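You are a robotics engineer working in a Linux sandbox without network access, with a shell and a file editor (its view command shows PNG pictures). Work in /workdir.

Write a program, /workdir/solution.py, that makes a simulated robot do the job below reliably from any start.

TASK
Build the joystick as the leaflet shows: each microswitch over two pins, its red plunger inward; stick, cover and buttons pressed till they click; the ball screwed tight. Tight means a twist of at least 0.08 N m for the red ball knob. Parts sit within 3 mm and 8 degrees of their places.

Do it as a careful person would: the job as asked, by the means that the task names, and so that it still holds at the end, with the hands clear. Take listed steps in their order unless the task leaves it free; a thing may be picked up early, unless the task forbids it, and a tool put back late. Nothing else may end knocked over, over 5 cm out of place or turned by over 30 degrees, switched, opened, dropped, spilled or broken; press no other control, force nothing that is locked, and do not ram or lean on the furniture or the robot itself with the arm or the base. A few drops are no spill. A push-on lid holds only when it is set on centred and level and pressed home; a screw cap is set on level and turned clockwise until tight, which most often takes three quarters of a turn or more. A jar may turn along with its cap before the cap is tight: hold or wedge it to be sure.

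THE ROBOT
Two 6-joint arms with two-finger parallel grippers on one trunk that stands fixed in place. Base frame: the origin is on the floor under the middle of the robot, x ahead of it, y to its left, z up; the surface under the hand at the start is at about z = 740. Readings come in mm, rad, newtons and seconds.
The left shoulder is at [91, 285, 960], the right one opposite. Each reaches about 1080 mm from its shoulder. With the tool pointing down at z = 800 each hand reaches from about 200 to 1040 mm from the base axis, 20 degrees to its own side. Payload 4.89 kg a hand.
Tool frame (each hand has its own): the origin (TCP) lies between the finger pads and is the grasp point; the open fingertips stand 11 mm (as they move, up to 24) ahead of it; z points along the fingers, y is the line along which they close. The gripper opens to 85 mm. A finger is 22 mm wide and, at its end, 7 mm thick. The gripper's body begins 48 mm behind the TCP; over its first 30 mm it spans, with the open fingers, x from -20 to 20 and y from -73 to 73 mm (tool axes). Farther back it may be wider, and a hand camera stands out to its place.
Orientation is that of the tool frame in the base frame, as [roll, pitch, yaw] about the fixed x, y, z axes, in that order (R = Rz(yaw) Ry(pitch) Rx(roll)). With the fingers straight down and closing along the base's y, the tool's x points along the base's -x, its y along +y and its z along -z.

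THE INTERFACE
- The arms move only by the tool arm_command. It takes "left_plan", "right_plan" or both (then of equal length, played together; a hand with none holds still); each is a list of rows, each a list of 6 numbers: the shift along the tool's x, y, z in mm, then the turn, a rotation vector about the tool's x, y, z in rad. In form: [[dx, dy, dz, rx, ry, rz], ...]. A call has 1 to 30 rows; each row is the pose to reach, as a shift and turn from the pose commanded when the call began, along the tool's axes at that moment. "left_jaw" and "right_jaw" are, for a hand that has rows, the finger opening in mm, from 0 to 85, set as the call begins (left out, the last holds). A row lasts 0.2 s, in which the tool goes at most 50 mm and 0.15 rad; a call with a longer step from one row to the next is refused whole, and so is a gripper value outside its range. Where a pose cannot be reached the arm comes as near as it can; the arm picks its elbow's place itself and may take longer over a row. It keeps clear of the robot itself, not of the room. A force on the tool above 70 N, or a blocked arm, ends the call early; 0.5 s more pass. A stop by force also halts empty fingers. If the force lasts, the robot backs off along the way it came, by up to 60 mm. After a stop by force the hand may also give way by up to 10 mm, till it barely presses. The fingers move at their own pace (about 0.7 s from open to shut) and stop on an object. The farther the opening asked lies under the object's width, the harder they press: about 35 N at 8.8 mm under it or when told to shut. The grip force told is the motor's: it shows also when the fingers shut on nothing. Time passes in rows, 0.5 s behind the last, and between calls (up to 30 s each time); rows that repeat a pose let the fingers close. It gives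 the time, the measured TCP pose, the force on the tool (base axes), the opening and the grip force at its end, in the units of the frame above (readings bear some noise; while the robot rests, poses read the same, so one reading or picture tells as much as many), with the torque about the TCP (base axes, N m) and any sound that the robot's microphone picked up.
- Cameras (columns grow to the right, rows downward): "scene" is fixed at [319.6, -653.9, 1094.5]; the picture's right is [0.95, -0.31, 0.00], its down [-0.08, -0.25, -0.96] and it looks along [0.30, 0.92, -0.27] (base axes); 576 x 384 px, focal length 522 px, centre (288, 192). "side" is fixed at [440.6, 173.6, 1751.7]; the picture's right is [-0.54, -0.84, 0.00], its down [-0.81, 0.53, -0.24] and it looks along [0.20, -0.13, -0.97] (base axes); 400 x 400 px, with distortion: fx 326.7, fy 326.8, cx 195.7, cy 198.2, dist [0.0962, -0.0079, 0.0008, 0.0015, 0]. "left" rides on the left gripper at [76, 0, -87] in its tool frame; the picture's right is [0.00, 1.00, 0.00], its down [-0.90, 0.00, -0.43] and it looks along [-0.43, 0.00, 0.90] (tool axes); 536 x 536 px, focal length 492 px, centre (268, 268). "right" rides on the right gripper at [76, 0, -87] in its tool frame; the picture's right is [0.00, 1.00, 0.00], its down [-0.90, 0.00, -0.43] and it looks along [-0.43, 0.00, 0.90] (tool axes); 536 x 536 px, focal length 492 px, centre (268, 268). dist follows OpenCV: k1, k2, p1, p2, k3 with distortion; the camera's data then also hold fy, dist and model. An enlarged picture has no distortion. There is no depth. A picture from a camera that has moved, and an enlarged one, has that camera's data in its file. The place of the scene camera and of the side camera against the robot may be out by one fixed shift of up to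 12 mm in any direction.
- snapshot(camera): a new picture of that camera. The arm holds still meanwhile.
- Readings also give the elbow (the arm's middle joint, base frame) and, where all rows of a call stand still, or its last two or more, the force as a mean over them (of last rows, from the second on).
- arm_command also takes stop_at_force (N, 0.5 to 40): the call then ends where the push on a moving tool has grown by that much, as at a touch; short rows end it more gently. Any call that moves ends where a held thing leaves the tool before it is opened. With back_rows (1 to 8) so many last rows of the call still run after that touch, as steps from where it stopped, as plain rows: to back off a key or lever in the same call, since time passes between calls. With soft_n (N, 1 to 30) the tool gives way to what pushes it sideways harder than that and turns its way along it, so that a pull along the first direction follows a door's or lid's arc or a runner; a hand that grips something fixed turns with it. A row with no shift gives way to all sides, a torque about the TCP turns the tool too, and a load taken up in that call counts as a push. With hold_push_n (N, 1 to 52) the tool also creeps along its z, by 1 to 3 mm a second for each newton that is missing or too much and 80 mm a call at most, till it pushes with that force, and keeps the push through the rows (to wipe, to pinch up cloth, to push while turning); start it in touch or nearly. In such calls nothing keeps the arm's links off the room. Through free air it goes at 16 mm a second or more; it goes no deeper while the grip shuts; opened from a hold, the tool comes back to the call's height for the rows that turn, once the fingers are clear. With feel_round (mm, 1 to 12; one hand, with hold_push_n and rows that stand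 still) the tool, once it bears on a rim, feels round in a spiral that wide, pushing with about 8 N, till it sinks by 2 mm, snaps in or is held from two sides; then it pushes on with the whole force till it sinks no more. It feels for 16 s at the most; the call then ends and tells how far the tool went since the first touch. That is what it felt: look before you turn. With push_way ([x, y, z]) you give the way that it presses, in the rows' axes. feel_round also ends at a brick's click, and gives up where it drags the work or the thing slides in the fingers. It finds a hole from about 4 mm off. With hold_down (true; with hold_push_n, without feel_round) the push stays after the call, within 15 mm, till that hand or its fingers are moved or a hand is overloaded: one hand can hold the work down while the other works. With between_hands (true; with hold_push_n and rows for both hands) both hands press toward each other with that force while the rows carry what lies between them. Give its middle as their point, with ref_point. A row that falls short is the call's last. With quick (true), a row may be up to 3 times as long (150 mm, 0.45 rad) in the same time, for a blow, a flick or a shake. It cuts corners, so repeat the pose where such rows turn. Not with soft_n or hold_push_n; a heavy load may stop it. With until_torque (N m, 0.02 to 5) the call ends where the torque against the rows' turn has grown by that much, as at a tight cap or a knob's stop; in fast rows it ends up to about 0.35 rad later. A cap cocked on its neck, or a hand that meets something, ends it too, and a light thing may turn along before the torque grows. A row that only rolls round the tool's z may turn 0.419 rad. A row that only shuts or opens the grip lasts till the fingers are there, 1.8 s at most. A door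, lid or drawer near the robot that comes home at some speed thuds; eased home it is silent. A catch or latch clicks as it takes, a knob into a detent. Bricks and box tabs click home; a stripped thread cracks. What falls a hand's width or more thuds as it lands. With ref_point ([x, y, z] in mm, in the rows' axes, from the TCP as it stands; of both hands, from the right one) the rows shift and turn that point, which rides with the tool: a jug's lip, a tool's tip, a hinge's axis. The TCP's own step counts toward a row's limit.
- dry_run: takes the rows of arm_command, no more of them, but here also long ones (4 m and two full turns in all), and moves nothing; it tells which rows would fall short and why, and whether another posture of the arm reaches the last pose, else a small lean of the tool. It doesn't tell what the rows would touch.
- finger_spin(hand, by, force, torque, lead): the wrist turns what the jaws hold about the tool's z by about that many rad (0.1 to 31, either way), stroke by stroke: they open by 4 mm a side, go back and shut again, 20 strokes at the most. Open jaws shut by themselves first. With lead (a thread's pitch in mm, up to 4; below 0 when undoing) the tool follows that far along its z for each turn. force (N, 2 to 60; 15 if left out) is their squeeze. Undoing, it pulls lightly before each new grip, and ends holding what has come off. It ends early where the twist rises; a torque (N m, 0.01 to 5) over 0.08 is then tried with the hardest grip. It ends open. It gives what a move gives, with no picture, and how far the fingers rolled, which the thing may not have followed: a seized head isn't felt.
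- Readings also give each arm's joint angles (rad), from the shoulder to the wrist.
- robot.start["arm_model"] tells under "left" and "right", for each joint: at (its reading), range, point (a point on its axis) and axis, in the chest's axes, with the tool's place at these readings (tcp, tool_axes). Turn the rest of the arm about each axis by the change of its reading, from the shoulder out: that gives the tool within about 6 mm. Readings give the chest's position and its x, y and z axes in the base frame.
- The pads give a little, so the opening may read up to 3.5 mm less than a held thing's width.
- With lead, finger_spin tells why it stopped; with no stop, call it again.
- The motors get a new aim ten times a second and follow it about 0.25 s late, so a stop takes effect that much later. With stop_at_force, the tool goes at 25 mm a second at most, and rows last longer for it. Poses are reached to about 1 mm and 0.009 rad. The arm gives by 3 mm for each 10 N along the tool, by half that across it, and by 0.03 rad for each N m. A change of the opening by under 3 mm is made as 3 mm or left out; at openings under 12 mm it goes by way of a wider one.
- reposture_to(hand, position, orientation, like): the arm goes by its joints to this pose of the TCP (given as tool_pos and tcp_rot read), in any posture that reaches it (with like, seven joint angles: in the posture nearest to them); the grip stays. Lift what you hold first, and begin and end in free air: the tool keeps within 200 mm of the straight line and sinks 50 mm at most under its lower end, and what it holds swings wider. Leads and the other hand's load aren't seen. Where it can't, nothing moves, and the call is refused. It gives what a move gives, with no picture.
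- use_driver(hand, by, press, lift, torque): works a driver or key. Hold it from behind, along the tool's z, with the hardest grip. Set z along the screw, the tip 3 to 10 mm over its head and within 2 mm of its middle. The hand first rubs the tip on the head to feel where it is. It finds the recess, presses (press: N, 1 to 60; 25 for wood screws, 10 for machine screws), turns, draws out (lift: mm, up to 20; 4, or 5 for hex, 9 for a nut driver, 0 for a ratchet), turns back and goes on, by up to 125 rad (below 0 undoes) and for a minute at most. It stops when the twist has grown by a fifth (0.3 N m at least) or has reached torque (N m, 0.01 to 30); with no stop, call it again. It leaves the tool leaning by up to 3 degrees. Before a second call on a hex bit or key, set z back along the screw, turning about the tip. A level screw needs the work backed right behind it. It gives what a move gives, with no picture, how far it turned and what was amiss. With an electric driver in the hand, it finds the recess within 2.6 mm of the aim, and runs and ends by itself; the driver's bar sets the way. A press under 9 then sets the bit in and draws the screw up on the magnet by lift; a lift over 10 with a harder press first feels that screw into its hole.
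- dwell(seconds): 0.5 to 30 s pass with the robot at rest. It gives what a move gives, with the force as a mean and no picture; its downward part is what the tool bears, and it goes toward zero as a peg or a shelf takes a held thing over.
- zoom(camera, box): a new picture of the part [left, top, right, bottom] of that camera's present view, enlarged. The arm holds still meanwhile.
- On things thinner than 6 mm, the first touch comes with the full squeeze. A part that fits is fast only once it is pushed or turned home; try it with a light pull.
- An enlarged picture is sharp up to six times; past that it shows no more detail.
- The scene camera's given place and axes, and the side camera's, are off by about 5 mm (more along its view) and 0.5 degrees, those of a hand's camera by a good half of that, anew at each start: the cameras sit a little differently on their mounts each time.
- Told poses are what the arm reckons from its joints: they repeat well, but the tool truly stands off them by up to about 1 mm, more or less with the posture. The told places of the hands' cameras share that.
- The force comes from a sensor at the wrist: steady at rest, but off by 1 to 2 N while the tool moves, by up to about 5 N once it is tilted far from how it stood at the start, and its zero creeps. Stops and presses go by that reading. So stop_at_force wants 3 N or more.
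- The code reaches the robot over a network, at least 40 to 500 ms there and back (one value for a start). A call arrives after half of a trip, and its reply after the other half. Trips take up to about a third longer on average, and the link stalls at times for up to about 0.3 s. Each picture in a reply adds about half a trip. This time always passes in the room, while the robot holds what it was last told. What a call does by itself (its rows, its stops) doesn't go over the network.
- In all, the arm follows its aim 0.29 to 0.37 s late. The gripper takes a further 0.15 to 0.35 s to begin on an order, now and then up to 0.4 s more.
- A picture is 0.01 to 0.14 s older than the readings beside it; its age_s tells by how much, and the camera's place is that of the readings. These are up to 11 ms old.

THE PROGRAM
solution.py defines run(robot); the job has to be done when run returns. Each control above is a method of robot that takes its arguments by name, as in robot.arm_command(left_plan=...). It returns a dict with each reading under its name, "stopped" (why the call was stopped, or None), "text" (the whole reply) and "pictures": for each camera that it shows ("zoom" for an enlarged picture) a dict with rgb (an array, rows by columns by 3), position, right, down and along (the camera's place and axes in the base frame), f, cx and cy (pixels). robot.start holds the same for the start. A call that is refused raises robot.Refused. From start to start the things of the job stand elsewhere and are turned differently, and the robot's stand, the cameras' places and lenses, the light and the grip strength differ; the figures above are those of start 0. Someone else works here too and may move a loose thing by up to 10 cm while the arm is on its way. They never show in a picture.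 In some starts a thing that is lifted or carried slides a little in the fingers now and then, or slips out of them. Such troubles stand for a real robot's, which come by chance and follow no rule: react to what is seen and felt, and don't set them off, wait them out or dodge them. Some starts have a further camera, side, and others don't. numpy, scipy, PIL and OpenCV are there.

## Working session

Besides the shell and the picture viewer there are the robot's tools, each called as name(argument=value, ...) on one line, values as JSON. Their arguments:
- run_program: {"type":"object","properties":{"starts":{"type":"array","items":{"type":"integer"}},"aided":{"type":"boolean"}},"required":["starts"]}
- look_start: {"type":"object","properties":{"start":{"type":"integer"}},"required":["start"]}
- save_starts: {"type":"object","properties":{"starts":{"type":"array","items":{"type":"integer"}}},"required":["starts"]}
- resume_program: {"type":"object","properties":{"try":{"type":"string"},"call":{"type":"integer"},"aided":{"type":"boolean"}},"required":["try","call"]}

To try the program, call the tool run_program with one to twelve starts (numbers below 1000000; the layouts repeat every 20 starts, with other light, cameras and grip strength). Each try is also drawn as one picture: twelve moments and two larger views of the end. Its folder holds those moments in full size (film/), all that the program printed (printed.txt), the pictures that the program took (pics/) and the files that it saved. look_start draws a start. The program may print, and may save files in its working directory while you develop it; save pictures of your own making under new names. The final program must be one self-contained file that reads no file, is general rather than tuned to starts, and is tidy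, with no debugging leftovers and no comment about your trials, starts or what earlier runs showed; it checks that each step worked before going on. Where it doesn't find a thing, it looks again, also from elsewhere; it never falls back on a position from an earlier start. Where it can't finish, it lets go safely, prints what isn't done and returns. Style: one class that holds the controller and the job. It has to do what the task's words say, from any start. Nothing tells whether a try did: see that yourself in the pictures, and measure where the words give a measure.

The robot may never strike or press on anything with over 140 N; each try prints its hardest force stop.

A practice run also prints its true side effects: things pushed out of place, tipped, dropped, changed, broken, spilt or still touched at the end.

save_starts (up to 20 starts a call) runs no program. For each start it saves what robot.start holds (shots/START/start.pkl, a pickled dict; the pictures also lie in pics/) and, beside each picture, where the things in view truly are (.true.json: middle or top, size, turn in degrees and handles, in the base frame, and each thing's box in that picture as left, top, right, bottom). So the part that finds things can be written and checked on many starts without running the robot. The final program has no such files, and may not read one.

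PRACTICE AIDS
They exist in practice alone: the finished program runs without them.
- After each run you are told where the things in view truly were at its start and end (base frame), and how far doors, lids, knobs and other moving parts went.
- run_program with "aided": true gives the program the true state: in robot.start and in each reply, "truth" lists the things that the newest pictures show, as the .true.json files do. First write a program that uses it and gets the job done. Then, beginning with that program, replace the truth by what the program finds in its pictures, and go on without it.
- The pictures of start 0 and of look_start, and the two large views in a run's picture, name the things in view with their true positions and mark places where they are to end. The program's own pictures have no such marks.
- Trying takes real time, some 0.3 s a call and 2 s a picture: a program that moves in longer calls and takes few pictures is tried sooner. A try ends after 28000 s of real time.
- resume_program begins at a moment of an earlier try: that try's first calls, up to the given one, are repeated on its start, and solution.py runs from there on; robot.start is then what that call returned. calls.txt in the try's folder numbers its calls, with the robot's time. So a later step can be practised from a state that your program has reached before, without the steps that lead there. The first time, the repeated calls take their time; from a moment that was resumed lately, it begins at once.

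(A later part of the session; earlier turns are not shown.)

```bash
cd /workdir && ls -la src dev && wc -l src/*.py && cat dev/build.sh && cat src/a_head.py src/b_shapes.py
```

```text
dev:
total 180
drwxr-xr-x 2 agent agent  4096 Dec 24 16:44 .
drwxr-xr-x 9 agent agent  4096 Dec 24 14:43 ..
-rw-r--r-- 1 agent agent   576 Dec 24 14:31 base10.pkl
-rwxr-xr-x 1 agent agent   230 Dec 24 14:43 build.sh
-rw-r--r-- 1 agent agent  1960 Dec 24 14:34 col.py
-rw-r--r-- 1 agent agent   541 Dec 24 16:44 cr.py
-rw-r--r-- 1 agent agent   788 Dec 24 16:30 drops.py
-rw-r--r-- 1 agent agent   188 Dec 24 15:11 ed.py
-rw-r--r-- 1 agent agent   588 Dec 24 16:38 ev.py
-rw-r--r-- 1 agent agent   808 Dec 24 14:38 g1.py
-rwxr-xr-x 1 agent agent   217 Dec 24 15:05 lg.sh
-rw-r--r-- 1 agent agent  3998 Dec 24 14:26 lib0.py
-rw-r--r-- 1 agent agent   543 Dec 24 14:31 m1.py
-rw-r--r-- 1 agent agent  1051 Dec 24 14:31 m2.py
-rw-r--r-- 1 agent agent  1840 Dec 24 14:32 m3.py
-rw-r--r-- 1 agent agent  2269 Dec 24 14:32 m4.py
-rw-r--r-- 1 agent agent  2990 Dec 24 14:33 m5.py
-rw-r--r-- 1 agent agent  5137 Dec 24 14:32 meas.py
-rw-r--r-- 1 agent agent  2226 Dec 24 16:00 mock.py
-rw-r--r-- 1 agent agent   685 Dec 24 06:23 mont.py
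-rw-r--r-- 1 agent agent  2334 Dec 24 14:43 off.py
-rw-r--r-- 1 agent agent   740 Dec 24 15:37 p1.py
-rw-r--r-- 1 agent agent  1139 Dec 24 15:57 rv.py
-rw-r--r-- 1 agent agent 60806 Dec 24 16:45 sol.py
-rw-r--r-- 1 agent agent  1524 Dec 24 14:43 t1.py
-rw-r--r-- 1 agent agent  1448 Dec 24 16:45 t2.py
-rw-r--r-- 1 agent agent   927 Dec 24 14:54 t3.py
-rw-r--r-- 1 agent agent  3921 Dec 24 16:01 tail.py
-rw-r--r-- 1 agent agent  8191 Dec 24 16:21 tail_drop.py

src:
total 76
drwxr-xr-x 2 agent agent  4096 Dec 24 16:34 .
drwxr-xr-x 9 agent agent  4096 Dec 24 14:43 ..
-rw-r--r-- 1 agent agent  2009 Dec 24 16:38 a_head.py
-rw-r--r-- 1 agent agent 11971 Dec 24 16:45 b_shapes.py
-rw-r--r-- 1 agent agent 21235 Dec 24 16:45 c_vision.py
-rw-r--r-- 1 agent agent  3233 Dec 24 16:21 d_job.py
-rw-r--r-- 1 agent agent 22358 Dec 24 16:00 e_class.py
   72 src/a_head.py
  246 src/b_shapes.py
  418 src/c_vision.py
   79 src/d_job.py
  469 src/e_class.py
 1284 total
#!/bin/bash
# build.sh [devtail]: concatenates the sources into solution.py
cd /workdir; cat src/?_*.py > solution.py; cp solution.py dev/sol.py
if [ -n "$1" ]; then cat dev/$1 >> solution.py; fi
python3 -m py_compile solution.py
"""Builds the joystick kit with two arms, guided by the hand cameras.

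Lengths are in mm, angles in rad, poses are 4 x 4 matrices. A part's own frame has its origin
under its middle, with z up when the part stands as it is built in.
"""
from collections import Counter
from types import SimpleNamespace

import cv2
import numpy as np
from scipy.optimize import least_squares
from scipy.spatial import ConvexHull, KDTree
from scipy.spatial.transform import Rotation

TABLE = 740.0
SIDE = {"left": 1, "right": -1}
FINGERS_DOWN = np.diag([-1.0, 1.0, -1.0, 1.0])
PICTURE = 536


# ---------------------------------------------------------------- poses

def frame(x=0.0, y=0.0, z=0.0, yaw=0.0, pitch=0.0, roll=0.0):
    pose = np.eye(4)
    pose[:3, :3] = Rotation.from_euler("xyz", [roll, pitch, yaw]).as_matrix()
    pose[:3, 3] = x, y, z
    return pose


def inverse(pose):
    return np.linalg.inv(pose)


def carry(pose, points):
    """Points as a pose, or each of a stack of poses, places them."""
    shift = pose[:, None, :3, 3] if pose.ndim == 3 else pose[:3, 3]
    return np.asarray(points, float) @ pose[..., :3, :3].swapaxes(-1, -2) + shift


def raised(pose, height):
    return frame(z=height) @ pose


def from_steps(steps):
    """The pose (or poses) of a shift and a rotation vector."""
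    steps = np.asarray(steps, float)
    pose = np.tile(np.eye(4), steps.shape[:-1] + (1, 1))
    pose[..., :3, :3] = Rotation.from_rotvec(steps[..., 3:]).as_matrix()
    pose[..., :3, 3] = steps[..., :3]
    return pose


def to_steps(pose):
    return np.r_[pose[:3, 3], Rotation.from_matrix(pose[:3, :3]).as_rotvec()]


def wrap(angle):
    return (angle + np.pi) % (2 * np.pi) - np.pi


def heading(pose):
    return np.arctan2(-pose[0, 1], pose[1, 1])


def apart(a, b):
    """The distance of two poses as seen from above."""
    return np.linalg.norm(a[:2, 3] - b[:2, 3])


def lean(pose):
    """The angle between a pose's z axis and straight up."""
    return np.arccos(np.clip(pose[2, 2], -1, 1))


# ---------------------------------------------------------------- the shapes of the kit

# What tells the inside of an edge from its outside, as weights on red, green and blue.
EITHER, LIGHTER, DARKER, REDDER, YELLOWER, GREYER = range(6)
CONTRASTS = np.array([[0, 0, 0], [.33, .33, .33], [-.33, -.33, -.33], [.7, -.5, -.2],
                      [.4, .4, -.8], [-.7, 0, .7]], np.float32)
# An edge shows always, or only on the side that is turned to, or away from, the camera.
ALWAYS, NEAR, FAR = 0, 1, -1
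QUARTERS = np.arange(4) * np.pi / 2


def circle(radius, x=0.0, y=0.0, count=16):
    turn = np.arange(count) * 2 * np.pi / count
    return np.c_[x + radius * np.cos(turn), y + radius * np.sin(turn)]


def oblong(length, width, x=0.0, y=0.0):
    return np.array([[-1, -1], [1, -1], [1, 1], [-1, 1]]) * [length / 2, width / 2] + [x, y]


def turned(points, yaw):
    return np.asarray(points, float) @ frame(yaw=yaw)[:2, :2].T


def along(corners, spacing, margin=0.0):
    """Points and directions along a closed outline, leaving a margin at each corner."""
    points, directions = [], []
    for a, b in zip(corners, np.roll(corners, -1, axis=0)):
        length = np.linalg.norm(b - a)
        count = max(1, round((length - 2 * margin) / spacing))
        reach = margin + (np.arange(count) + 0.5) * (length - 2 * margin) / count
        points.append(a + np.outer(reach, (b - a) / length))
        directions.append(np.tile((b - a) / length, (count, 1)))
    return np.vstack(points), np.vstack(directions)


def edge(corners, z, contrast, side=ALWAYS, spacing=2.0, margin=0.0):
    """Edge samples, each a row of: point, direction (inside on its left), contrast, side."""
    points, directions = along(corners, spacing, margin)
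    ones = np.ones(len(points))
    return np.c_[points, z * ones, directions, 0 * ones, contrast * ones, side * ones]


def rim(radius, z, contrast, side=ALWAYS, x=0.0, y=0.0, count=32):
    corners = circle(radius / np.cos(np.pi / count), x, y, count)
    return edge(corners, z, contrast, side, spacing=1e3)


def patch(length, width, spacing, x=0.0, y=0.0):
    axes = [np.linspace(-s / 2, s / 2, max(2, round(s / spacing) + 1)) for s in (length, width)]
    return np.stack(np.meshgrid(*axes), -1).reshape(-1, 2) + [x, y]


def fence(length, width, spacing, x=0.0, y=0.0):
    return along(oblong(length, width, x, y), spacing)[0]


def prism(corners, bottom, top):
    """An upright convex solid: its corners, the planes that bound it and points on its skin."""
    def at(points, z):
        return np.c_[points, np.full(len(points), z)]
    _, directions = along(corners, 1e3)
    normals = np.c_[directions[:, 1], -directions[:, 0]]
    planes = np.r_[np.c_[at(normals, 0), -(normals * corners).sum(1)],
                   [[0, 0, 1, -top], [0, 0, -1, bottom]]]
    outline = np.r_[corners, along(corners, 6)[0]]
    levels = np.linspace(bottom, top, 2 + int((top - bottom) / 10))
    return SimpleNamespace(corners=np.r_[at(corners, bottom), at(corners, top)], planes=planes,
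                           skin=np.vstack([at(outline, z) for z in levels]))


def sphere(height, radius):
    """A round solid, given as prism gives an upright one."""
    level = np.linspace(-1, 1, 150)
    turn = 2.4 * np.arange(150)
    ring = np.sqrt(1 - level ** 2)
    points = radius * np.c_[ring * np.cos(turn), ring * np.sin(turn), level] + [0, 0, height]
    sides = points[::3] - [0, 0, height]
    planes = np.c_[sides / radius, -sides[:, 2] * height / radius - 0.92 * radius]
    return SimpleNamespace(corners=points, planes=planes, skin=points)


def shape(tint, solids, edges=(), drums=(), ball=None, colours=(), marks=(), grid=1.5,
          period=2 * np.pi):
    """A part's model; tint is its main colour.

    drums are upright cylinders whose flanks show: (x, y, radius, bottom, top, contrast).
    colours tell what a view from above shows: (colour, heights, points); with several heights
    the colour may lie at any one of them. After the turn period the part looks the same.
    """
    solids = solids + ([sphere(*ball)] if ball else [])
    skin = np.vstack([solid.skin for solid in solids])
    return SimpleNamespace(tint=tint, solids=solids, edges=np.vstack(edges), drums=drums,
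                           ball=ball, colours=colours, marks=marks, grid=grid, period=period,
                           skin=skin, height=skin[:, 2].max(), area=ConvexHull(skin).area / 4,
                           radius=np.linalg.norm(skin[:, :2], axis=1).max())


DECK = 21.0
PINS = [turned(pin, yaw) for yaw in QUARTERS for pin in ((4.5, -16.5), (-16.5, -25.5))]
FIRE = [(-48.0, 38.0), (48.0, 38.0)]
ARROWS = [turned([(28, -5.2), (37.3, 0), (28, 5.2)], yaw) for yaw in QUARTERS]

SHAPES = {
    "base": shape(
        "light",
        [prism(oblong(140, 120), 0, 11), prism(oblong(131, 111), 11, DECK - 0.3),
         *(prism(circle(3, x, 0, 8), DECK, 43) for x in (-48, 48)),
         *(prism(circle(1.2, *pin, 4), DECK, 29) for pin in PINS)],
        [*(rim(11, z, REDDER, side, *at) for at in FIRE for z, side in ((22, FAR), (DECK, NEAR))),
         edge(oblong(133.3, 113.3), 18.75, LIGHTER, spacing=6, margin=3),
         edge(oblong(128.8, 108.8), DECK, EITHER, spacing=9, margin=3),
         edge(oblong(8.2, 8.2), 20, DARKER, NEAR, spacing=1.2, margin=1),
         edge(oblong(8.2, 8.2), 20, DARKER, FAR, spacing=1.2, margin=1)],
        drums=[(*pin, 1.4, 22, 27, DARKER) for pin in PINS],
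        colours=[*(("reddish", [22], circle(7.7, *at, 8)) for at in FIRE),
                 ("light", [DECK], np.r_[patch(116, 20, 15, 0, -36), patch(56, 10, 14, 0, 46)]),
                 ("table", [0, DECK], fence(156, 136, 25))],
        grid=2.0),
    "switch": shape(
        "dark",
        [prism(oblong(28, 16), 0, 10.3), prism(oblong(4.5, 2.4, 6, 9.2), 2.7, 7.6)],
        [edge(oblong(28, 16), 10.3, EITHER, margin=1.8),
         edge(oblong(28, 16), 0, DARKER, NEAR, spacing=3, margin=1.8),
         *(rim(1.65, z, DARKER, x=10.5 * side, y=4.5 * side, count=16)
           for z in (0, 10.3) for side in (-1, 1)),
         edge(oblong(3.45, 4.6, 5.15, 5.75), 10.3, REDDER, spacing=0.8, margin=0.5)[:-11],
         edge(oblong(3.45, 4.6, 5.15, 5.75), 10.3, REDDER, spacing=0.8, margin=0.5)[-4:]],
        colours=[("reddish", [10.3], np.array([[5.2, 5.8], [5.2, 7]])),
                 ("dark", [10.3], np.r_[patch(23, 2, 4, 0, -4.8), patch(9, 2, 4, -7, 4.8),
                                        patch(2, 9, 4, 11, 0)]),
                 ("table", [0, 10.3], fence(35, 23, 6))],
        marks=[("reddish", [[5.2, 6.2, 10.3], [6, 9.5, 5.2]]),
               ("yellow", [[-17.5, -4, 5.2], [-17.5, 4, 5.2]])],
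        grid=1.0),
    "stick": shape(
        "steel",
        [prism(oblong(7.8, 7.8), 0, 9.5), prism(oblong(20, 20), 9.5, 18),
         prism(circle(4.9, count=12), 18, 65), prism(circle(2.8, count=8), 65, 75.5)],
        [edge(oblong(20.1, 20.1), 18, EITHER, spacing=1.3, margin=1),
         edge(oblong(20.1, 20.1), 9.5, EITHER, NEAR, margin=1),
         rim(2, 76, EITHER, count=16)],
        drums=[(0, 0, 5, 24, 62, EITHER), (0, 0, 2.93, 67, 74, EITHER)],
        colours=[("light", [18], fence(15, 15, 4)), ("table", [9.5, 18], fence(28, 28, 6))],
        grid=1.0, period=np.pi / 2),
    "plate": shape(
        "yellow",
        [prism(oblong(112, 40), 0, 8)],
        [edge(oblong(112, 40), 8, EITHER, spacing=4, margin=5),
         edge(oblong(112, 40), 0, EITHER, NEAR, spacing=8, margin=5),
         rim(8.9, 8, EITHER, count=24),
         *(rim(3.3, 8, EITHER, x=x, count=16) for x in (-48, 48))],
        colours=[("yellow", [8], fence(104, 32, 10)), ("table", [0, 8], fence(121, 49, 12))],
        grid=2.0, period=np.pi),
    "cover": shape(
        "dark",
        [prism(oblong(138, 118), 0, 35.5), prism(circle(22), 35.5, 47.5)],
        [*(edge(arrow, 36, REDDER, spacing=1.3, margin=1.2) for arrow in ARROWS),
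         *(rim(11.8, 36, EITHER, x=x, y=y, count=24) for x, y in FIRE),
         rim(10, 48, EITHER, count=24),
         edge(oblong(139.2, 119.2), 35.4, EITHER, FAR, spacing=7, margin=6),
         edge(oblong(140, 120), 0, DARKER, NEAR, spacing=12, margin=6)],
        colours=[("warm", [36], np.array([turned([31, 0], yaw) for yaw in QUARTERS])),
                 ("dark", [36], np.r_[fence(128, 108, 14), circle(16, count=6),
                                      circle(32, count=8)[1::2]]),
                 ("white", [36], patch(40, 3, 3, 0, -49)),
                 ("table", [0, 36], fence(154, 134, 20))],
        grid=2.0),
    "button": shape(
        "red",
        [prism(circle(11.4), 0, 18), prism(circle(13.8), 18, 25), prism(circle(9.8), 25, 29)],
        [rim(14, 25, EITHER, FAR, count=48), rim(14, 18, EITHER, NEAR), rim(14, 25, EITHER, NEAR),
         rim(11.6, 1.7, EITHER, NEAR, count=48), rim(10, 29, EITHER, NEAR, count=24)],
        drums=[(0, 0, 11.6, 3, 17, EITHER), (0, 0, 14, 18.5, 24.5, EITHER)],
        colours=[("red", [26], np.r_[circle(11.5), circle(6, count=6)]),
                 ("table", [5, 26], circle(16.5))],
        period=0),
    "washer": shape(
        "light",
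        [prism(circle(18.8), 0, 2), prism(circle(8.8), 2, 11.5)],
        [rim(19, 2, GREYER, FAR, count=48), rim(19, 2, LIGHTER, NEAR, count=48),
         rim(5.42, 12, DARKER), rim(8.4, 12, EITHER, NEAR), rim(5.42, 0, EITHER, count=48)],
        colours=[("light", [2], circle(15.5)), ("table", [1], circle(23))],
        period=0),
    "ball": shape(
        "red",
        [prism(circle(8.8), 0, 4)],
        [rim(9, 0, EITHER, NEAR), rim(3.2, 0, EITHER, count=20)],
        ball=(18.5, 17.5),
        colours=[("red", [18.5], np.r_[circle(15.5), circle(8, count=6)]),
                 ("table", [18.5], circle(23))],
        period=0),
    "holder": shape(
        "red",
        [prism(oblong(44, 44), 0, 14)],
        [edge(oblong(43.6, 43.6), 14, EITHER, spacing=3, margin=2),
         edge(oblong(9, 9), 13, DARKER, spacing=1.5, margin=1)],
        colours=[("reddish", [14], fence(36, 36, 8)), ("table", [0, 14], fence(53, 53, 10))],
        period=np.pi / 2),
    "pack": shape(
        "dark",
        [prism(oblong(88, 52), 0, 26)],
        [edge(oblong(87, 51), 25.5, EITHER, FAR, spacing=4, margin=4),
         edge(oblong(88, 52), 0, DARKER, NEAR, spacing=4, margin=4)],
        colours=[("reddish", [26], patch(60, 4, 10, 0, 14)),
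                 ("dark", [26], fence(83, 47, 10)), ("table", [0, 26], fence(100, 64, 14))],
        grid=2.0),
}
SHINY = ("stick", "cover")


# ---------------------------------------------------------------- the hand

def fingertip(gap):
    """How far the fingertips stand ahead of the TCP at this opening."""
    return np.sqrt(57.15 ** 2 - (gap / 2 - 5.3) ** 2) - 32.4


def hand_boxes(gap):
    """The hand in its tool frame as boxes (low corner, high corner): fingers first."""
    tip, inner = fingertip(gap), gap / 2
    boxes = []
    for half_x, near, far, low, high in ((11.3, 0, 7, 0, 39), (7.5, 7, 14.5, 7, 42),
                                         (16, 0, 35, 41, 62)):
        for side in (-1, 1):
            y = sorted((side * (inner + near), side * (inner + far)))
            boxes.append([[-half_x, y[0], tip - high], [half_x, y[1], tip - low]])
    span = max(68, inner + 35)
    boxes += [[[-20, -span, -100], [20, span, -46]], [[-42, -42, -260], [42, 42, -62]],
              [[40, -26, -125], [106, 26, -66]]]
    return np.array(boxes)


def box_corners(box):
    return np.array([[x, y, z] for x in box[:, 0] for y in box[:, 1] for z in box[:, 2]])


def clearance(boxes, pose, points):
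    """The least distance between boxes that stand at this pose and a cloud of points."""
    local = carry(inverse(pose), points)
    local = local[np.abs(local[:, :2]).max(1) < 150][:, None]
    outside = np.maximum(boxes[:, 0] - local, local - boxes[:, 1])
    distance = np.linalg.norm(np.maximum(outside, 0), axis=2) + np.minimum(outside.max(2), 0)
    return distance.min(initial=100.0)
```

```bash
cd /workdir && cat src/c_vision.py
```

```text
# ---------------------------------------------------------------- pictures

def make_view(picture, tool, mount, gap, wood):
    """A hand camera's picture with its place, and with a mask of what the fingers hide."""
    view = SimpleNamespace(rgb=picture["rgb"].astype(np.float32), tool=tool, camera=tool @ mount,
                           f=picture["f"], centre=np.array([picture["cx"], picture["cy"]]) - 0.5,
                           gap=gap, wood=wood, slopes={}, colours=None)
    view.brightness = np.sqrt(cv2.GaussianBlur(view.rgb.mean(2), (0, 0), 4) + 10)
    fingers = hand_boxes(gap)[:6] + [[-1.5, -0.7, 0], [1.5, 0.7, 1.5]]
    view.hidden = silhouette(PICTURE, [project(view, carry(tool, box_corners(box)))
                                       for box in fingers])
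    return view


def project(view, points):
    local = (points - view.camera[:3, 3]) @ view.camera[:3, :3]
    return local[..., :2] / np.maximum(local[..., 2:], 1) * view.f + view.centre


def sample(image, pixels, outside=0.0):
    return cv2.remap(image, pixels.astype(np.float32), None, cv2.INTER_LINEAR,
                     borderMode=cv2.BORDER_CONSTANT, borderValue=outside)


def log_colour(rgb):
    """Brightness, red over green and green over blue, as logarithms."""
    red, green, blue = cv2.split(np.log(cv2.GaussianBlur(rgb.astype(np.float32), (0, 0), 0.7) + 8))
    return green, red - green, green - blue


def wood_colour(rgb):
    """The table top's colour, which serves as the camera's white balance."""
    light, red, yellow = log_colour(rgb)
    wood = (red > 0.03) & (red < 0.55) & (yellow > 0.18) & (yellow < 0.7) & (light > 3.8)
    return np.array([np.median(channel[wood]) for channel in (light, red, yellow)])


def colour_maps(view):
    """For each colour that the shapes name, how well every pixel fits it (0 to 1)."""
    def ramp(values, start, end):
        return np.clip((values - start) / (end - start), 0, 1)

    if view.colours is None:
        light, red, yellow = (c - np.float32(w) for c, w in zip(log_colour(view.rgb), view.wood))
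        cool = -(0.16 * red + 0.25 * yellow) / 0.088
        wood = ramp(cool, 0.65, 0.4) * ramp(red, 0.2, 0.1) * ramp(yellow, 0.25, 0.13)
        weight = wood * (view.hidden == 0)
        total, count = (cv2.blur(cv2.blur(image, (91, 91)), (91, 91))
                        for image in (light * weight, weight))
        light = light - total / (count + 0.02)
        blue = ramp(cool, 1.45, 1.8) * ramp(light, -0.9, -0.6)
        grey = ramp(cool, 0.4, 0.7) * ramp(red, 0.06, -0.03) * (1 - blue)
        pure = ramp(red, 0.25, 0.45)
        streaks = cv2.morphologyEx(light, cv2.MORPH_GRADIENT, np.ones((5, 5)))
        view.colours = {
            "table": np.maximum(wood, blue),
            "dark": grey * ramp(light, 0.08, -0.12),
            "light": grey * ramp(light, -0.15, 0.05),
            "white": 0.35 + 0.65 * grey * ramp(light, -0.3, -0.05),
            "red": pure,
            "reddish": np.maximum(pure, ramp(red - 0.64 * yellow, 0.08, 0.2)),
            "warm": ramp(cool, 0.6, 0.2) * ramp(light, -0.8, -0.5),
            "steel": ramp(streaks, 0.1, 0.25),
            "yellow": ramp(yellow, 0.1, 0.22) * ramp(red, 0.25, 0.15) * ramp(light, -0.4, -0.1)}
        for image in view.colours.values():
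            image[view.hidden > 0] = 0.4
    return view.colours


def search_colours(view, model, centre, reach, floor=TABLE):
    """The best places for a model near centre, by its colours: a list of (score, pose)."""
    probes = [np.linalg.norm(points, axis=1).max() for _, _, points in model.colours]
    border = int(max(probes) / model.grid) + 2
    half = int(reach / model.grid) + border
    ticks = np.arange(-half, half + 1) * model.grid
    x, y = np.meshgrid(centre[0] + ticks, centre[1] + ticks)
    layers = [np.max([sample(colour_maps(view)[colour],
                             project(view, np.stack([x, y, np.full_like(x, floor + z)], -1)), 0.4)
                      for z in heights], axis=0) for colour, heights, _ in model.colours]

    size = 2 * int(probes[0] / model.grid) + 3
    likely = cv2.dilate(layers[0], np.ones((size, size), np.uint8)) > 0.6
    likely[:border] = likely[-border:] = likely[:, :border] = likely[:, -border:] = False
    count = max(1, int(model.period * model.radius / model.grid / 2))
    yaws = np.arange(count) * model.period / count
    cell, turn = (a.ravel() for a in np.meshgrid(np.flatnonzero(likely), np.arange(count)))
    score = np.ones(len(cell), np.float32)
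    for layer, (_, _, points) in zip(layers, model.colours):
        shifts = np.array([np.round(turned(points, yaw) / model.grid) for yaw in yaws], int)
        match = sum(layer.ravel()[cell + shift[turn]] for shift in (shifts @ [1, len(ticks)]).T)
        match = match / len(points)
        keep = match > 0.45
        cell, turn, score = cell[keep], turn[keep], (score * match)[keep]

    found = []
    while len(cell) and len(found) < 8:
        best = score.argmax()
        at = x.flat[cell[best]], y.flat[cell[best]]
        found.append((score[best] ** (1 / len(layers)), frame(*at, floor, yaws[turn[best]])))
        keep = np.hypot(x.flat[cell] - at[0], y.flat[cell] - at[1]) > 0.9 * model.radius
        cell, turn, score = cell[keep], turn[keep], score[keep]
    return found


def outline(model, eye):
    """A model's edge samples for a camera at eye, with the contours of its round bodies."""
    edges = model.edges
    facing = ((eye[:2] - edges[:, :2]) * edges[:, [4, 3]] * [1, -1]).sum(1)
    rows = [edges[(edges[:, 7] * facing >= 0) | (eye[2] < edges[:, 2]), :7]]
    for x, y, radius, bottom, top, contrast in model.drums:
        distance = np.hypot(eye[0] - x, eye[1] - y)
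        if distance > max(2 * radius, 0.15 * abs(eye[2] - top)):
            levels = np.linspace(bottom, top, int((top - bottom) / 2.5) + 1)
            for side in (-1, 1):
                turn = np.arctan2(eye[1] - y, eye[0] - x) + side * np.arccos(radius / distance)
                flank = x + radius * np.cos(turn), y + radius * np.sin(turn)
                rows.append([[*flank, z, 0, 0, side, contrast] for z in levels])
    if model.ball:
        height, radius = model.ball
        sight = eye - [0, 0, height]
        ratio = radius / np.linalg.norm(sight)
        axes = Rotation.align_vectors([sight], [[0, 0, 1]])[0]
        ring = rim(radius * np.sqrt(1 - ratio ** 2), radius * ratio, REDDER, count=64)
        rows.append(np.c_[axes.apply(ring[:, :3]) + [0, 0, height], axes.apply(ring[:, 3:6]),
                          ring[:, 6]])
    return np.vstack(rows)


def shadowed(points, eye, planes):
    """Which points a convex solid, given by its planes, hides from the eye."""
    start = points @ planes[:, :3].T + planes[:, 3] + 0.25
    change = (eye - points) @ planes[:, :3].T
    crossing = -start / np.where(np.abs(change) < 1e-9, 1e-9, change)
    enter = np.where(change <= -1e-9, crossing, 0).max(1, initial=0)
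    leave = np.where(change > -1e-9, crossing, 1).min(1, initial=1)
    return enter < leave


def visible_edges(view, parts, others=(), held=False, plain=False):
    """Points, directions and contrasts of what a view shows of parts, each a (model, pose)."""
    eye = view.camera[:3, 3]
    rows = []
    for model, pose in parts:
        local = outline(model, carry(inverse(pose), eye))
        rows.append(np.c_[carry(pose, local[:, :3]), local[:, 3:6] @ pose[:3, :3].T, local[:, 6]])
    rows = np.vstack(rows)
    pixels = project(view, rows[:, :3])
    shown = (np.abs(pixels - PICTURE / 2) < PICTURE / 2 - 4).all(1)
    free = sample(view.hidden, pixels[None])[0] == 0
    if held:
        in_tool = carry(inverse(view.tool), rows[:, :3])
        free |= np.abs(in_tool[:, 1]) < view.gap / 2 - 0.7
    rows = rows[shown & free]
    for model, pose in [*parts, *others]:
        for solid in model.solids:
            rows = rows[~shadowed(rows[:, :3], eye, solid.planes @ inverse(pose))]
    return rows[:, :3], rows[:, 3:6], CONTRASTS[rows[:, 6].astype(int)] * (not (held or plain))


def outward(view, points, directions):
    """The pixels of edge points and the normals there that point out of the part."""
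    pixels = project(view, points)
    tangent = project(view, points + 0.1 * directions) - pixels
    tangent /= np.linalg.norm(tangent, axis=-1, keepdims=True) + 1e-9
    return pixels, tangent[..., ::-1] * [-1, 1]


def edge_strength(view, blur, pixels, normals, contrasts):
    """The height of the colour step across pixels, in the sense that contrasts asks for."""
    if blur not in view.slopes:
        smooth = cv2.GaussianBlur(view.rgb, (0, 0), blur)
        view.slopes[blur] = [cv2.Sobel(smooth, -1, *order, scale=np.hypot(blur, 0.8) / 3.2)
                             for order in ((1, 0), (0, 1))]
    normals = normals.astype(np.float32)
    step = sum(sample(slope, pixels) * normals[..., [axis]]
               for axis, slope in enumerate(view.slopes[blur]))
    return np.where(contrasts.any(-1), np.maximum(0, -(step * contrasts).sum(-1)),
                    np.sqrt((step ** 2).mean(-1)))


def edge_match(view, motions, points, directions, contrasts, blur):
    """For each motion of some edges, how plainly the view shows them there (0 to 1)."""
    few = slice(None, None, len(points) // 150 + 1)
    pixels, normals = outward(view, carry(motions, points[few]),
                              directions[few] @ motions[:, :3, :3].transpose(0, 2, 1))
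    strength = edge_strength(view, blur, pixels, normals, contrasts[few])
    strength /= sample(view.brightness, pixels, 10.0)
    return (strength / (strength + 2)).mean(1)


def edge_offsets(view, pixels, normals, contrasts, reach):
    """How far along its normal each expected edge is truly seen; NaN where it is not."""
    ticks = np.arange(-round(2 * reach) - 1, round(2 * reach) + 2) / 2
    line = pixels[:, None] + ticks[:, None] * normals[:, None]
    strength = np.mean([edge_strength(view, 0.8, line + shift * normals[:, None, ::-1] * [1, -1],
                                      normals[:, None], contrasts[:, None])
                        for shift in (-1.2, 0, 1.2)], axis=0)
    strength /= sample(view.brightness, pixels[:, None], 10.0)
    before, middle, after = strength[:, :-2], strength[:, 1:-1], strength[:, 2:]
    peaks = (middle >= before) & (middle > after) & (middle > 0.55)
    rank = peaks * middle / (middle + 2) * np.exp(-(ticks[1:-1] / reach) ** 2)
    best = np.arange(len(pixels)), rank.argmax(1)
    bend = np.minimum(before[best] - 2 * middle[best] + after[best], -1e-6)
    offsets = ticks[1:-1][best[1]] + np.clip((before[best] - after[best]) / bend, -1, 1) / 4
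    return np.where(peaks[best], offsets, np.nan)


def fit_edges(view, parts, pivot, spread, others=(), held=False, plain=False):
    """Moves parts as one body onto their edges in the view.

    spread holds the likely error of each shift and turn about the frame pivot. Returns the
    motion, and the share of the expected edges that the view then bears out.
    """
    def motion(steps):
        return pivot @ from_steps(steps) @ inverse(pivot)

    def edges_at(steps):
        moved = [(model, motion(steps) @ pose) for model, pose in parts]
        return visible_edges(view, moved, others, held, plain)

    spread = np.asarray(spread, float) + 1e-6
    steps = np.zeros(6)
    points, directions, contrasts = edges_at(steps)
    if len(points) < 20:
        return np.eye(4), 0.0
    scale = view.f / np.linalg.norm(points.mean(0) - view.camera[:3, 3])
    lever = np.linalg.norm(points - pivot[:3, 3], axis=1).mean()
    doubt = scale * max(spread[:3].max(), lever * spread[3:].max())

    # Random trials, drawn ever closer round the best ones, bring the edges within reach.
    random = np.random.default_rng(0)
    trials = np.r_[[steps], random.normal(size=(1200, 6)) * spread]
    for width in (0.3, 0.15, 0.07, 0.04):
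        blur = float(np.clip(round(width * doubt / 2), 1, 5))
        score = edge_match(view, motion(trials), points, directions, contrasts, blur)
        score -= 0.002 * ((trials / spread) ** 2).sum(1)
        best = trials[np.argsort(-score)[:12]]
        trials = np.r_[best, np.repeat(best, 30, 0) + random.normal(size=(360, 6)) * spread * width]
    steps = best[0]

    tolerance = max(1.0, 0.2 * scale)
    for reach in tolerance * np.array([3.5, 3, 2.5, 2, 2, 1.5, 1.5]):
        points, directions, contrasts = edges_at(steps)
        if len(points) < 20:
            return np.eye(4), 0.0
        pixels, normals = outward(view, points, directions)
        offsets = edge_offsets(view, pixels, normals, contrasts, reach)
        back = carry(inverse(motion(steps)), points)
        slopes = np.array([((project(view, carry(motion(steps + 1e-2 * d), back)) - pixels)
                            * normals).sum(1) * 1e2 for d in np.diag(spread)]).T
        weight = np.nan_to_num(1 / (1 + (3 * offsets / reach) ** 2)) * 7 / np.sqrt(len(points))
        weight /= 0.3 * tolerance
        change = np.linalg.lstsq(np.r_[slopes * weight[:, None], np.eye(6)],
                                 np.r_[np.nan_to_num(offsets) * weight, -steps / spread],
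                                 rcond=None)[0]
        steps = steps + change * spread
    return motion(steps), float(np.mean(np.abs(offsets) < tolerance))


def fit_standing(view, kind, pose, shift=2.0, turn=0.06, others=()):
    """The pose of an upright part that is expected near pose, and the edges' support for it."""
    model = SHAPES[kind]
    spread = [shift, shift, 0.5, 0, 0, turn if model.period else 0]
    motion, support = fit_edges(view, [(model, pose)], pose, spread, others)
    return motion @ pose, support


def spot_things(view, kinds, centre, reach):
    """Upright things of these kinds that the view shows near centre."""
    things = []
    for kind in kinds:
        for score, pose in search_colours(view, SHAPES[kind], centre, reach):
            if score > 0.62:
                support = 0.7
                if kind != "pack":
                    turn = 0.4 if kind == "stick" else 0.08
                    pose, support = fit_standing(view, kind, pose, 2.0, turn)
                things.append(SimpleNamespace(kind=kind, pose=pose, quality=score * support))
    return things


def covers(thing, other):
    """Whether the middle of other lies on the ground that thing takes up."""
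    extent = np.abs(SHAPES[thing.kind].skin[:, :2]).max(0) + 5
    return (np.abs(carry(inverse(thing.pose), other.pose[:3, 3])[:2]) < extent).all()


def best_things(sightings, counts, least):
    """The surest sightings that do not overlap, at most counts[kind] of each kind."""
    things = []
    for new in sorted(sightings, key=lambda thing: -thing.quality):
        room = sum(thing.kind == new.kind for thing in things) < counts[new.kind]
        if room and new.quality > least and not any(covers(a, new) or covers(new, a) for a in things):
            things.append(new)
    return things


# ---------------------------------------------------------------- parts that lie anyhow

def evidence(view, kind, known):
    """For each pixel, how far it speaks for (above 0) or against a stray part of this kind."""
    tint, colours = SHAPES[kind].tint, colour_maps(view)
    mute, usual = view.hidden.copy(), colours["table"].copy()
    for model, pose in known:
        mask = silhouette(PICTURE, [project(view, carry(pose, s.corners)) for s in model.solids])
        mask = cv2.dilate(mask, np.ones((3, 3))) > 0
        mute[mask], usual[mask] = model.tint == tint, colours[model.tint][mask]
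    match = np.maximum(1 - usual, colours["steel"]) if kind in SHINY else colours[tint]
    return np.where(mute | view.hidden, 0, match - 0.5).astype(np.float32)


def silhouette(size, clouds):
    """A mask of the convex hulls of these clouds of pixels."""
    mask = np.zeros((size, size), np.uint8)
    for pixels in clouds:
        hull = cv2.convexHull((16 * pixels.clip(-2e4, 2e4)).astype(np.int32))
        cv2.fillConvexPoly(mask, hull, 1, shift=4)
    return mask


def colour_score(view, layer, model, poses):
    """For each pose, how much of the evidence in layer the model's silhouette takes in."""
    scale = len(layer) / PICTURE
    clouds = [(project(view, carry(poses, s.corners)) + 0.5) * scale - 0.5 for s in model.solids]
    masks = (silhouette(len(layer), pixels) for pixels in zip(*clouds))
    gain = np.array([cv2.mean(layer, mask)[0] * cv2.countNonZero(mask) for mask in masks])
    distance = np.linalg.norm(poses[:, :3, 3] - view.camera[:3, 3], axis=1)
    return gain / (0.5 * model.area * (scale * view.f / distance) ** 2)


def detail_score(view, model, poses, blur, known):
    """For poses close to the first one, how well the view shows the model's edges and marks."""
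    points, directions, contrasts = visible_edges(view, [(model, poses[0])], known, plain=True)
    score = np.zeros(len(poses))
    if len(points):
        shown = edge_match(view, poses @ inverse(poses[0]), points, directions, contrasts, blur)
        score += (shown - 0.15) * len(points) / len(outline(model, np.array([50, 0, 200])))
    for colour, marks in model.marks:
        score += 0.1 * sample(colour_maps(view)[colour], project(view, carry(poses, marks))).sum(1)
    return score


def overlap(model, poses, known):
    """For each pose, how deep the model reaches into the table or the known things."""
    points = carry(poses, model.skin[::len(model.skin) // 60 + 1])
    depth = TABLE - points[..., 2].min(1)
    for other, pose in known:
        local = carry(inverse(pose), points)
        for solid in other.solids:
            near = ((local > solid.corners.min(0)) & (local < solid.corners.max(0))).all(2)
            inside = -(local[near] @ solid.planes[:, :3].T + solid.planes[:, 3]).max(1)
            np.maximum.at(depth, np.nonzero(near)[0], inside)
    return np.maximum(depth - 1, 0)


def fit_stray(views, kind, place, known):
    """The pose of a part that lies anyhow near a place, from several views, and its support.

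    A crowd of random poses is improved and thinned out: by colours first, then by details too.
    """
    model = SHAPES[kind]
    random = np.random.default_rng(SEED)
    layers = [cv2.resize(evidence(view, kind, known), None, fx=0.25, fy=0.25,
                         interpolation=cv2.INTER_AREA) for view in views]
    known = [(other, pose) for other, pose in known
             if apart(pose, frame(*place)) < other.radius + model.radius + 50]
    flat = kind in ("plate", "cover")
    middle = frame(z={"washer": 1, "ball": 18.5}.get(kind, model.height / 2))
    turn = min(0.35, 9 / max(model.radius, model.height / 2))

    def score(poses, blur):
        total = -0.04 * overlap(model, poses, [] if flat else known)
        for view, layer in zip(views, layers):
            total += colour_score(view, layer, model, poses) / len(views)
            if blur:
                total += detail_score(view, model, poses, blur, known) / len(views)
        return total

    def improve(pose, widths, details):
        for width in widths:
            steps = random.normal(size=(24, 6)) * width * [5, 5, 5, turn, turn, turn]
            steps *= (random.random((24, 6)) < 0.6) * (np.arange(24) > 0)[:, None]
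            trials = pose @ middle @ from_steps(steps) @ inverse(middle)
            scores = score(trials, details * float(np.clip(round(8 * width), 1, 5)))
            pose = trials[scores.argmax()]
        return scores.max(), pose

    def thin_out(poses, widths, keep, details=True):
        results = sorted((improve(pose, widths, details) for pose in poses), key=lambda r: -r[0])
        LOG.append([round(r[0], 2) for r in results[:4]])
        return np.array([pose for _, pose in results[:keep]])

    def scatter(spots, keep):
        angles = random.uniform(-1, 1, (len(spots), 3)) * ([0.3, 0.3, np.pi] if flat else np.pi)
        turns = Rotation.from_euler("xyz", angles).as_rotvec()
        poses = from_steps(np.c_[spots, turns]) @ inverse(middle)
        return poses[np.argsort(-score(poses, 0))[:keep]]

    spots = [*place, TABLE] + random.uniform([-40, -40, 3], [40, 40, 85], (100, 200, 3))
    weight = sum(sample(cv2.blur(layer, (7, 7)), project(view, spots) / 4)
                 for view, layer in zip(views, layers))
    spots = spots.reshape(-1, 3)[np.argsort(-weight.ravel())[:800]]
    poses = thin_out(scatter(spots.repeat(4, 0), 40), (1, 0.8, 0.6, 0.5, 0.4), 10, False)
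    poses = thin_out(poses, (0.5, 0.3, 0.3, 0.2), 6, False)
    spots = (poses @ middle)[:3, :3, 3].repeat(600, 0)
    poses = thin_out([*poses, *scatter(spots, 24)], (0.6, 0.4, 0.3, 0.3), 8)
    poses = thin_out(poses, (0.4, 0.3, 0.2, 0.2), 2)
    # Turned over, a part may cast much the same silhouettes.
    flips = from_steps(np.c_[np.zeros((4, 3)), np.pi * np.eye(4, 3)])[2 * flat:]
    poses = np.vstack(poses[:, None] @ middle @ flips @ inverse(middle))
    poses = thin_out(poses, (0.5, 0.3, 0.2, 0.2, 0.15, 0.1), 3)
    pose = thin_out(poses, (0.2, 0.15, 0.1, 0.1, 0.07, 0.05, 0.04), 1)[0]
    spread = [0.5, 0.5, 0.5, 0.02, 0.02, 0.02]
    return pose, np.mean([fit_edges(view, [(model, pose)], pose, spread, known, plain=True)[1]
                          for view in views])
SEED = 0; LOG = []
```

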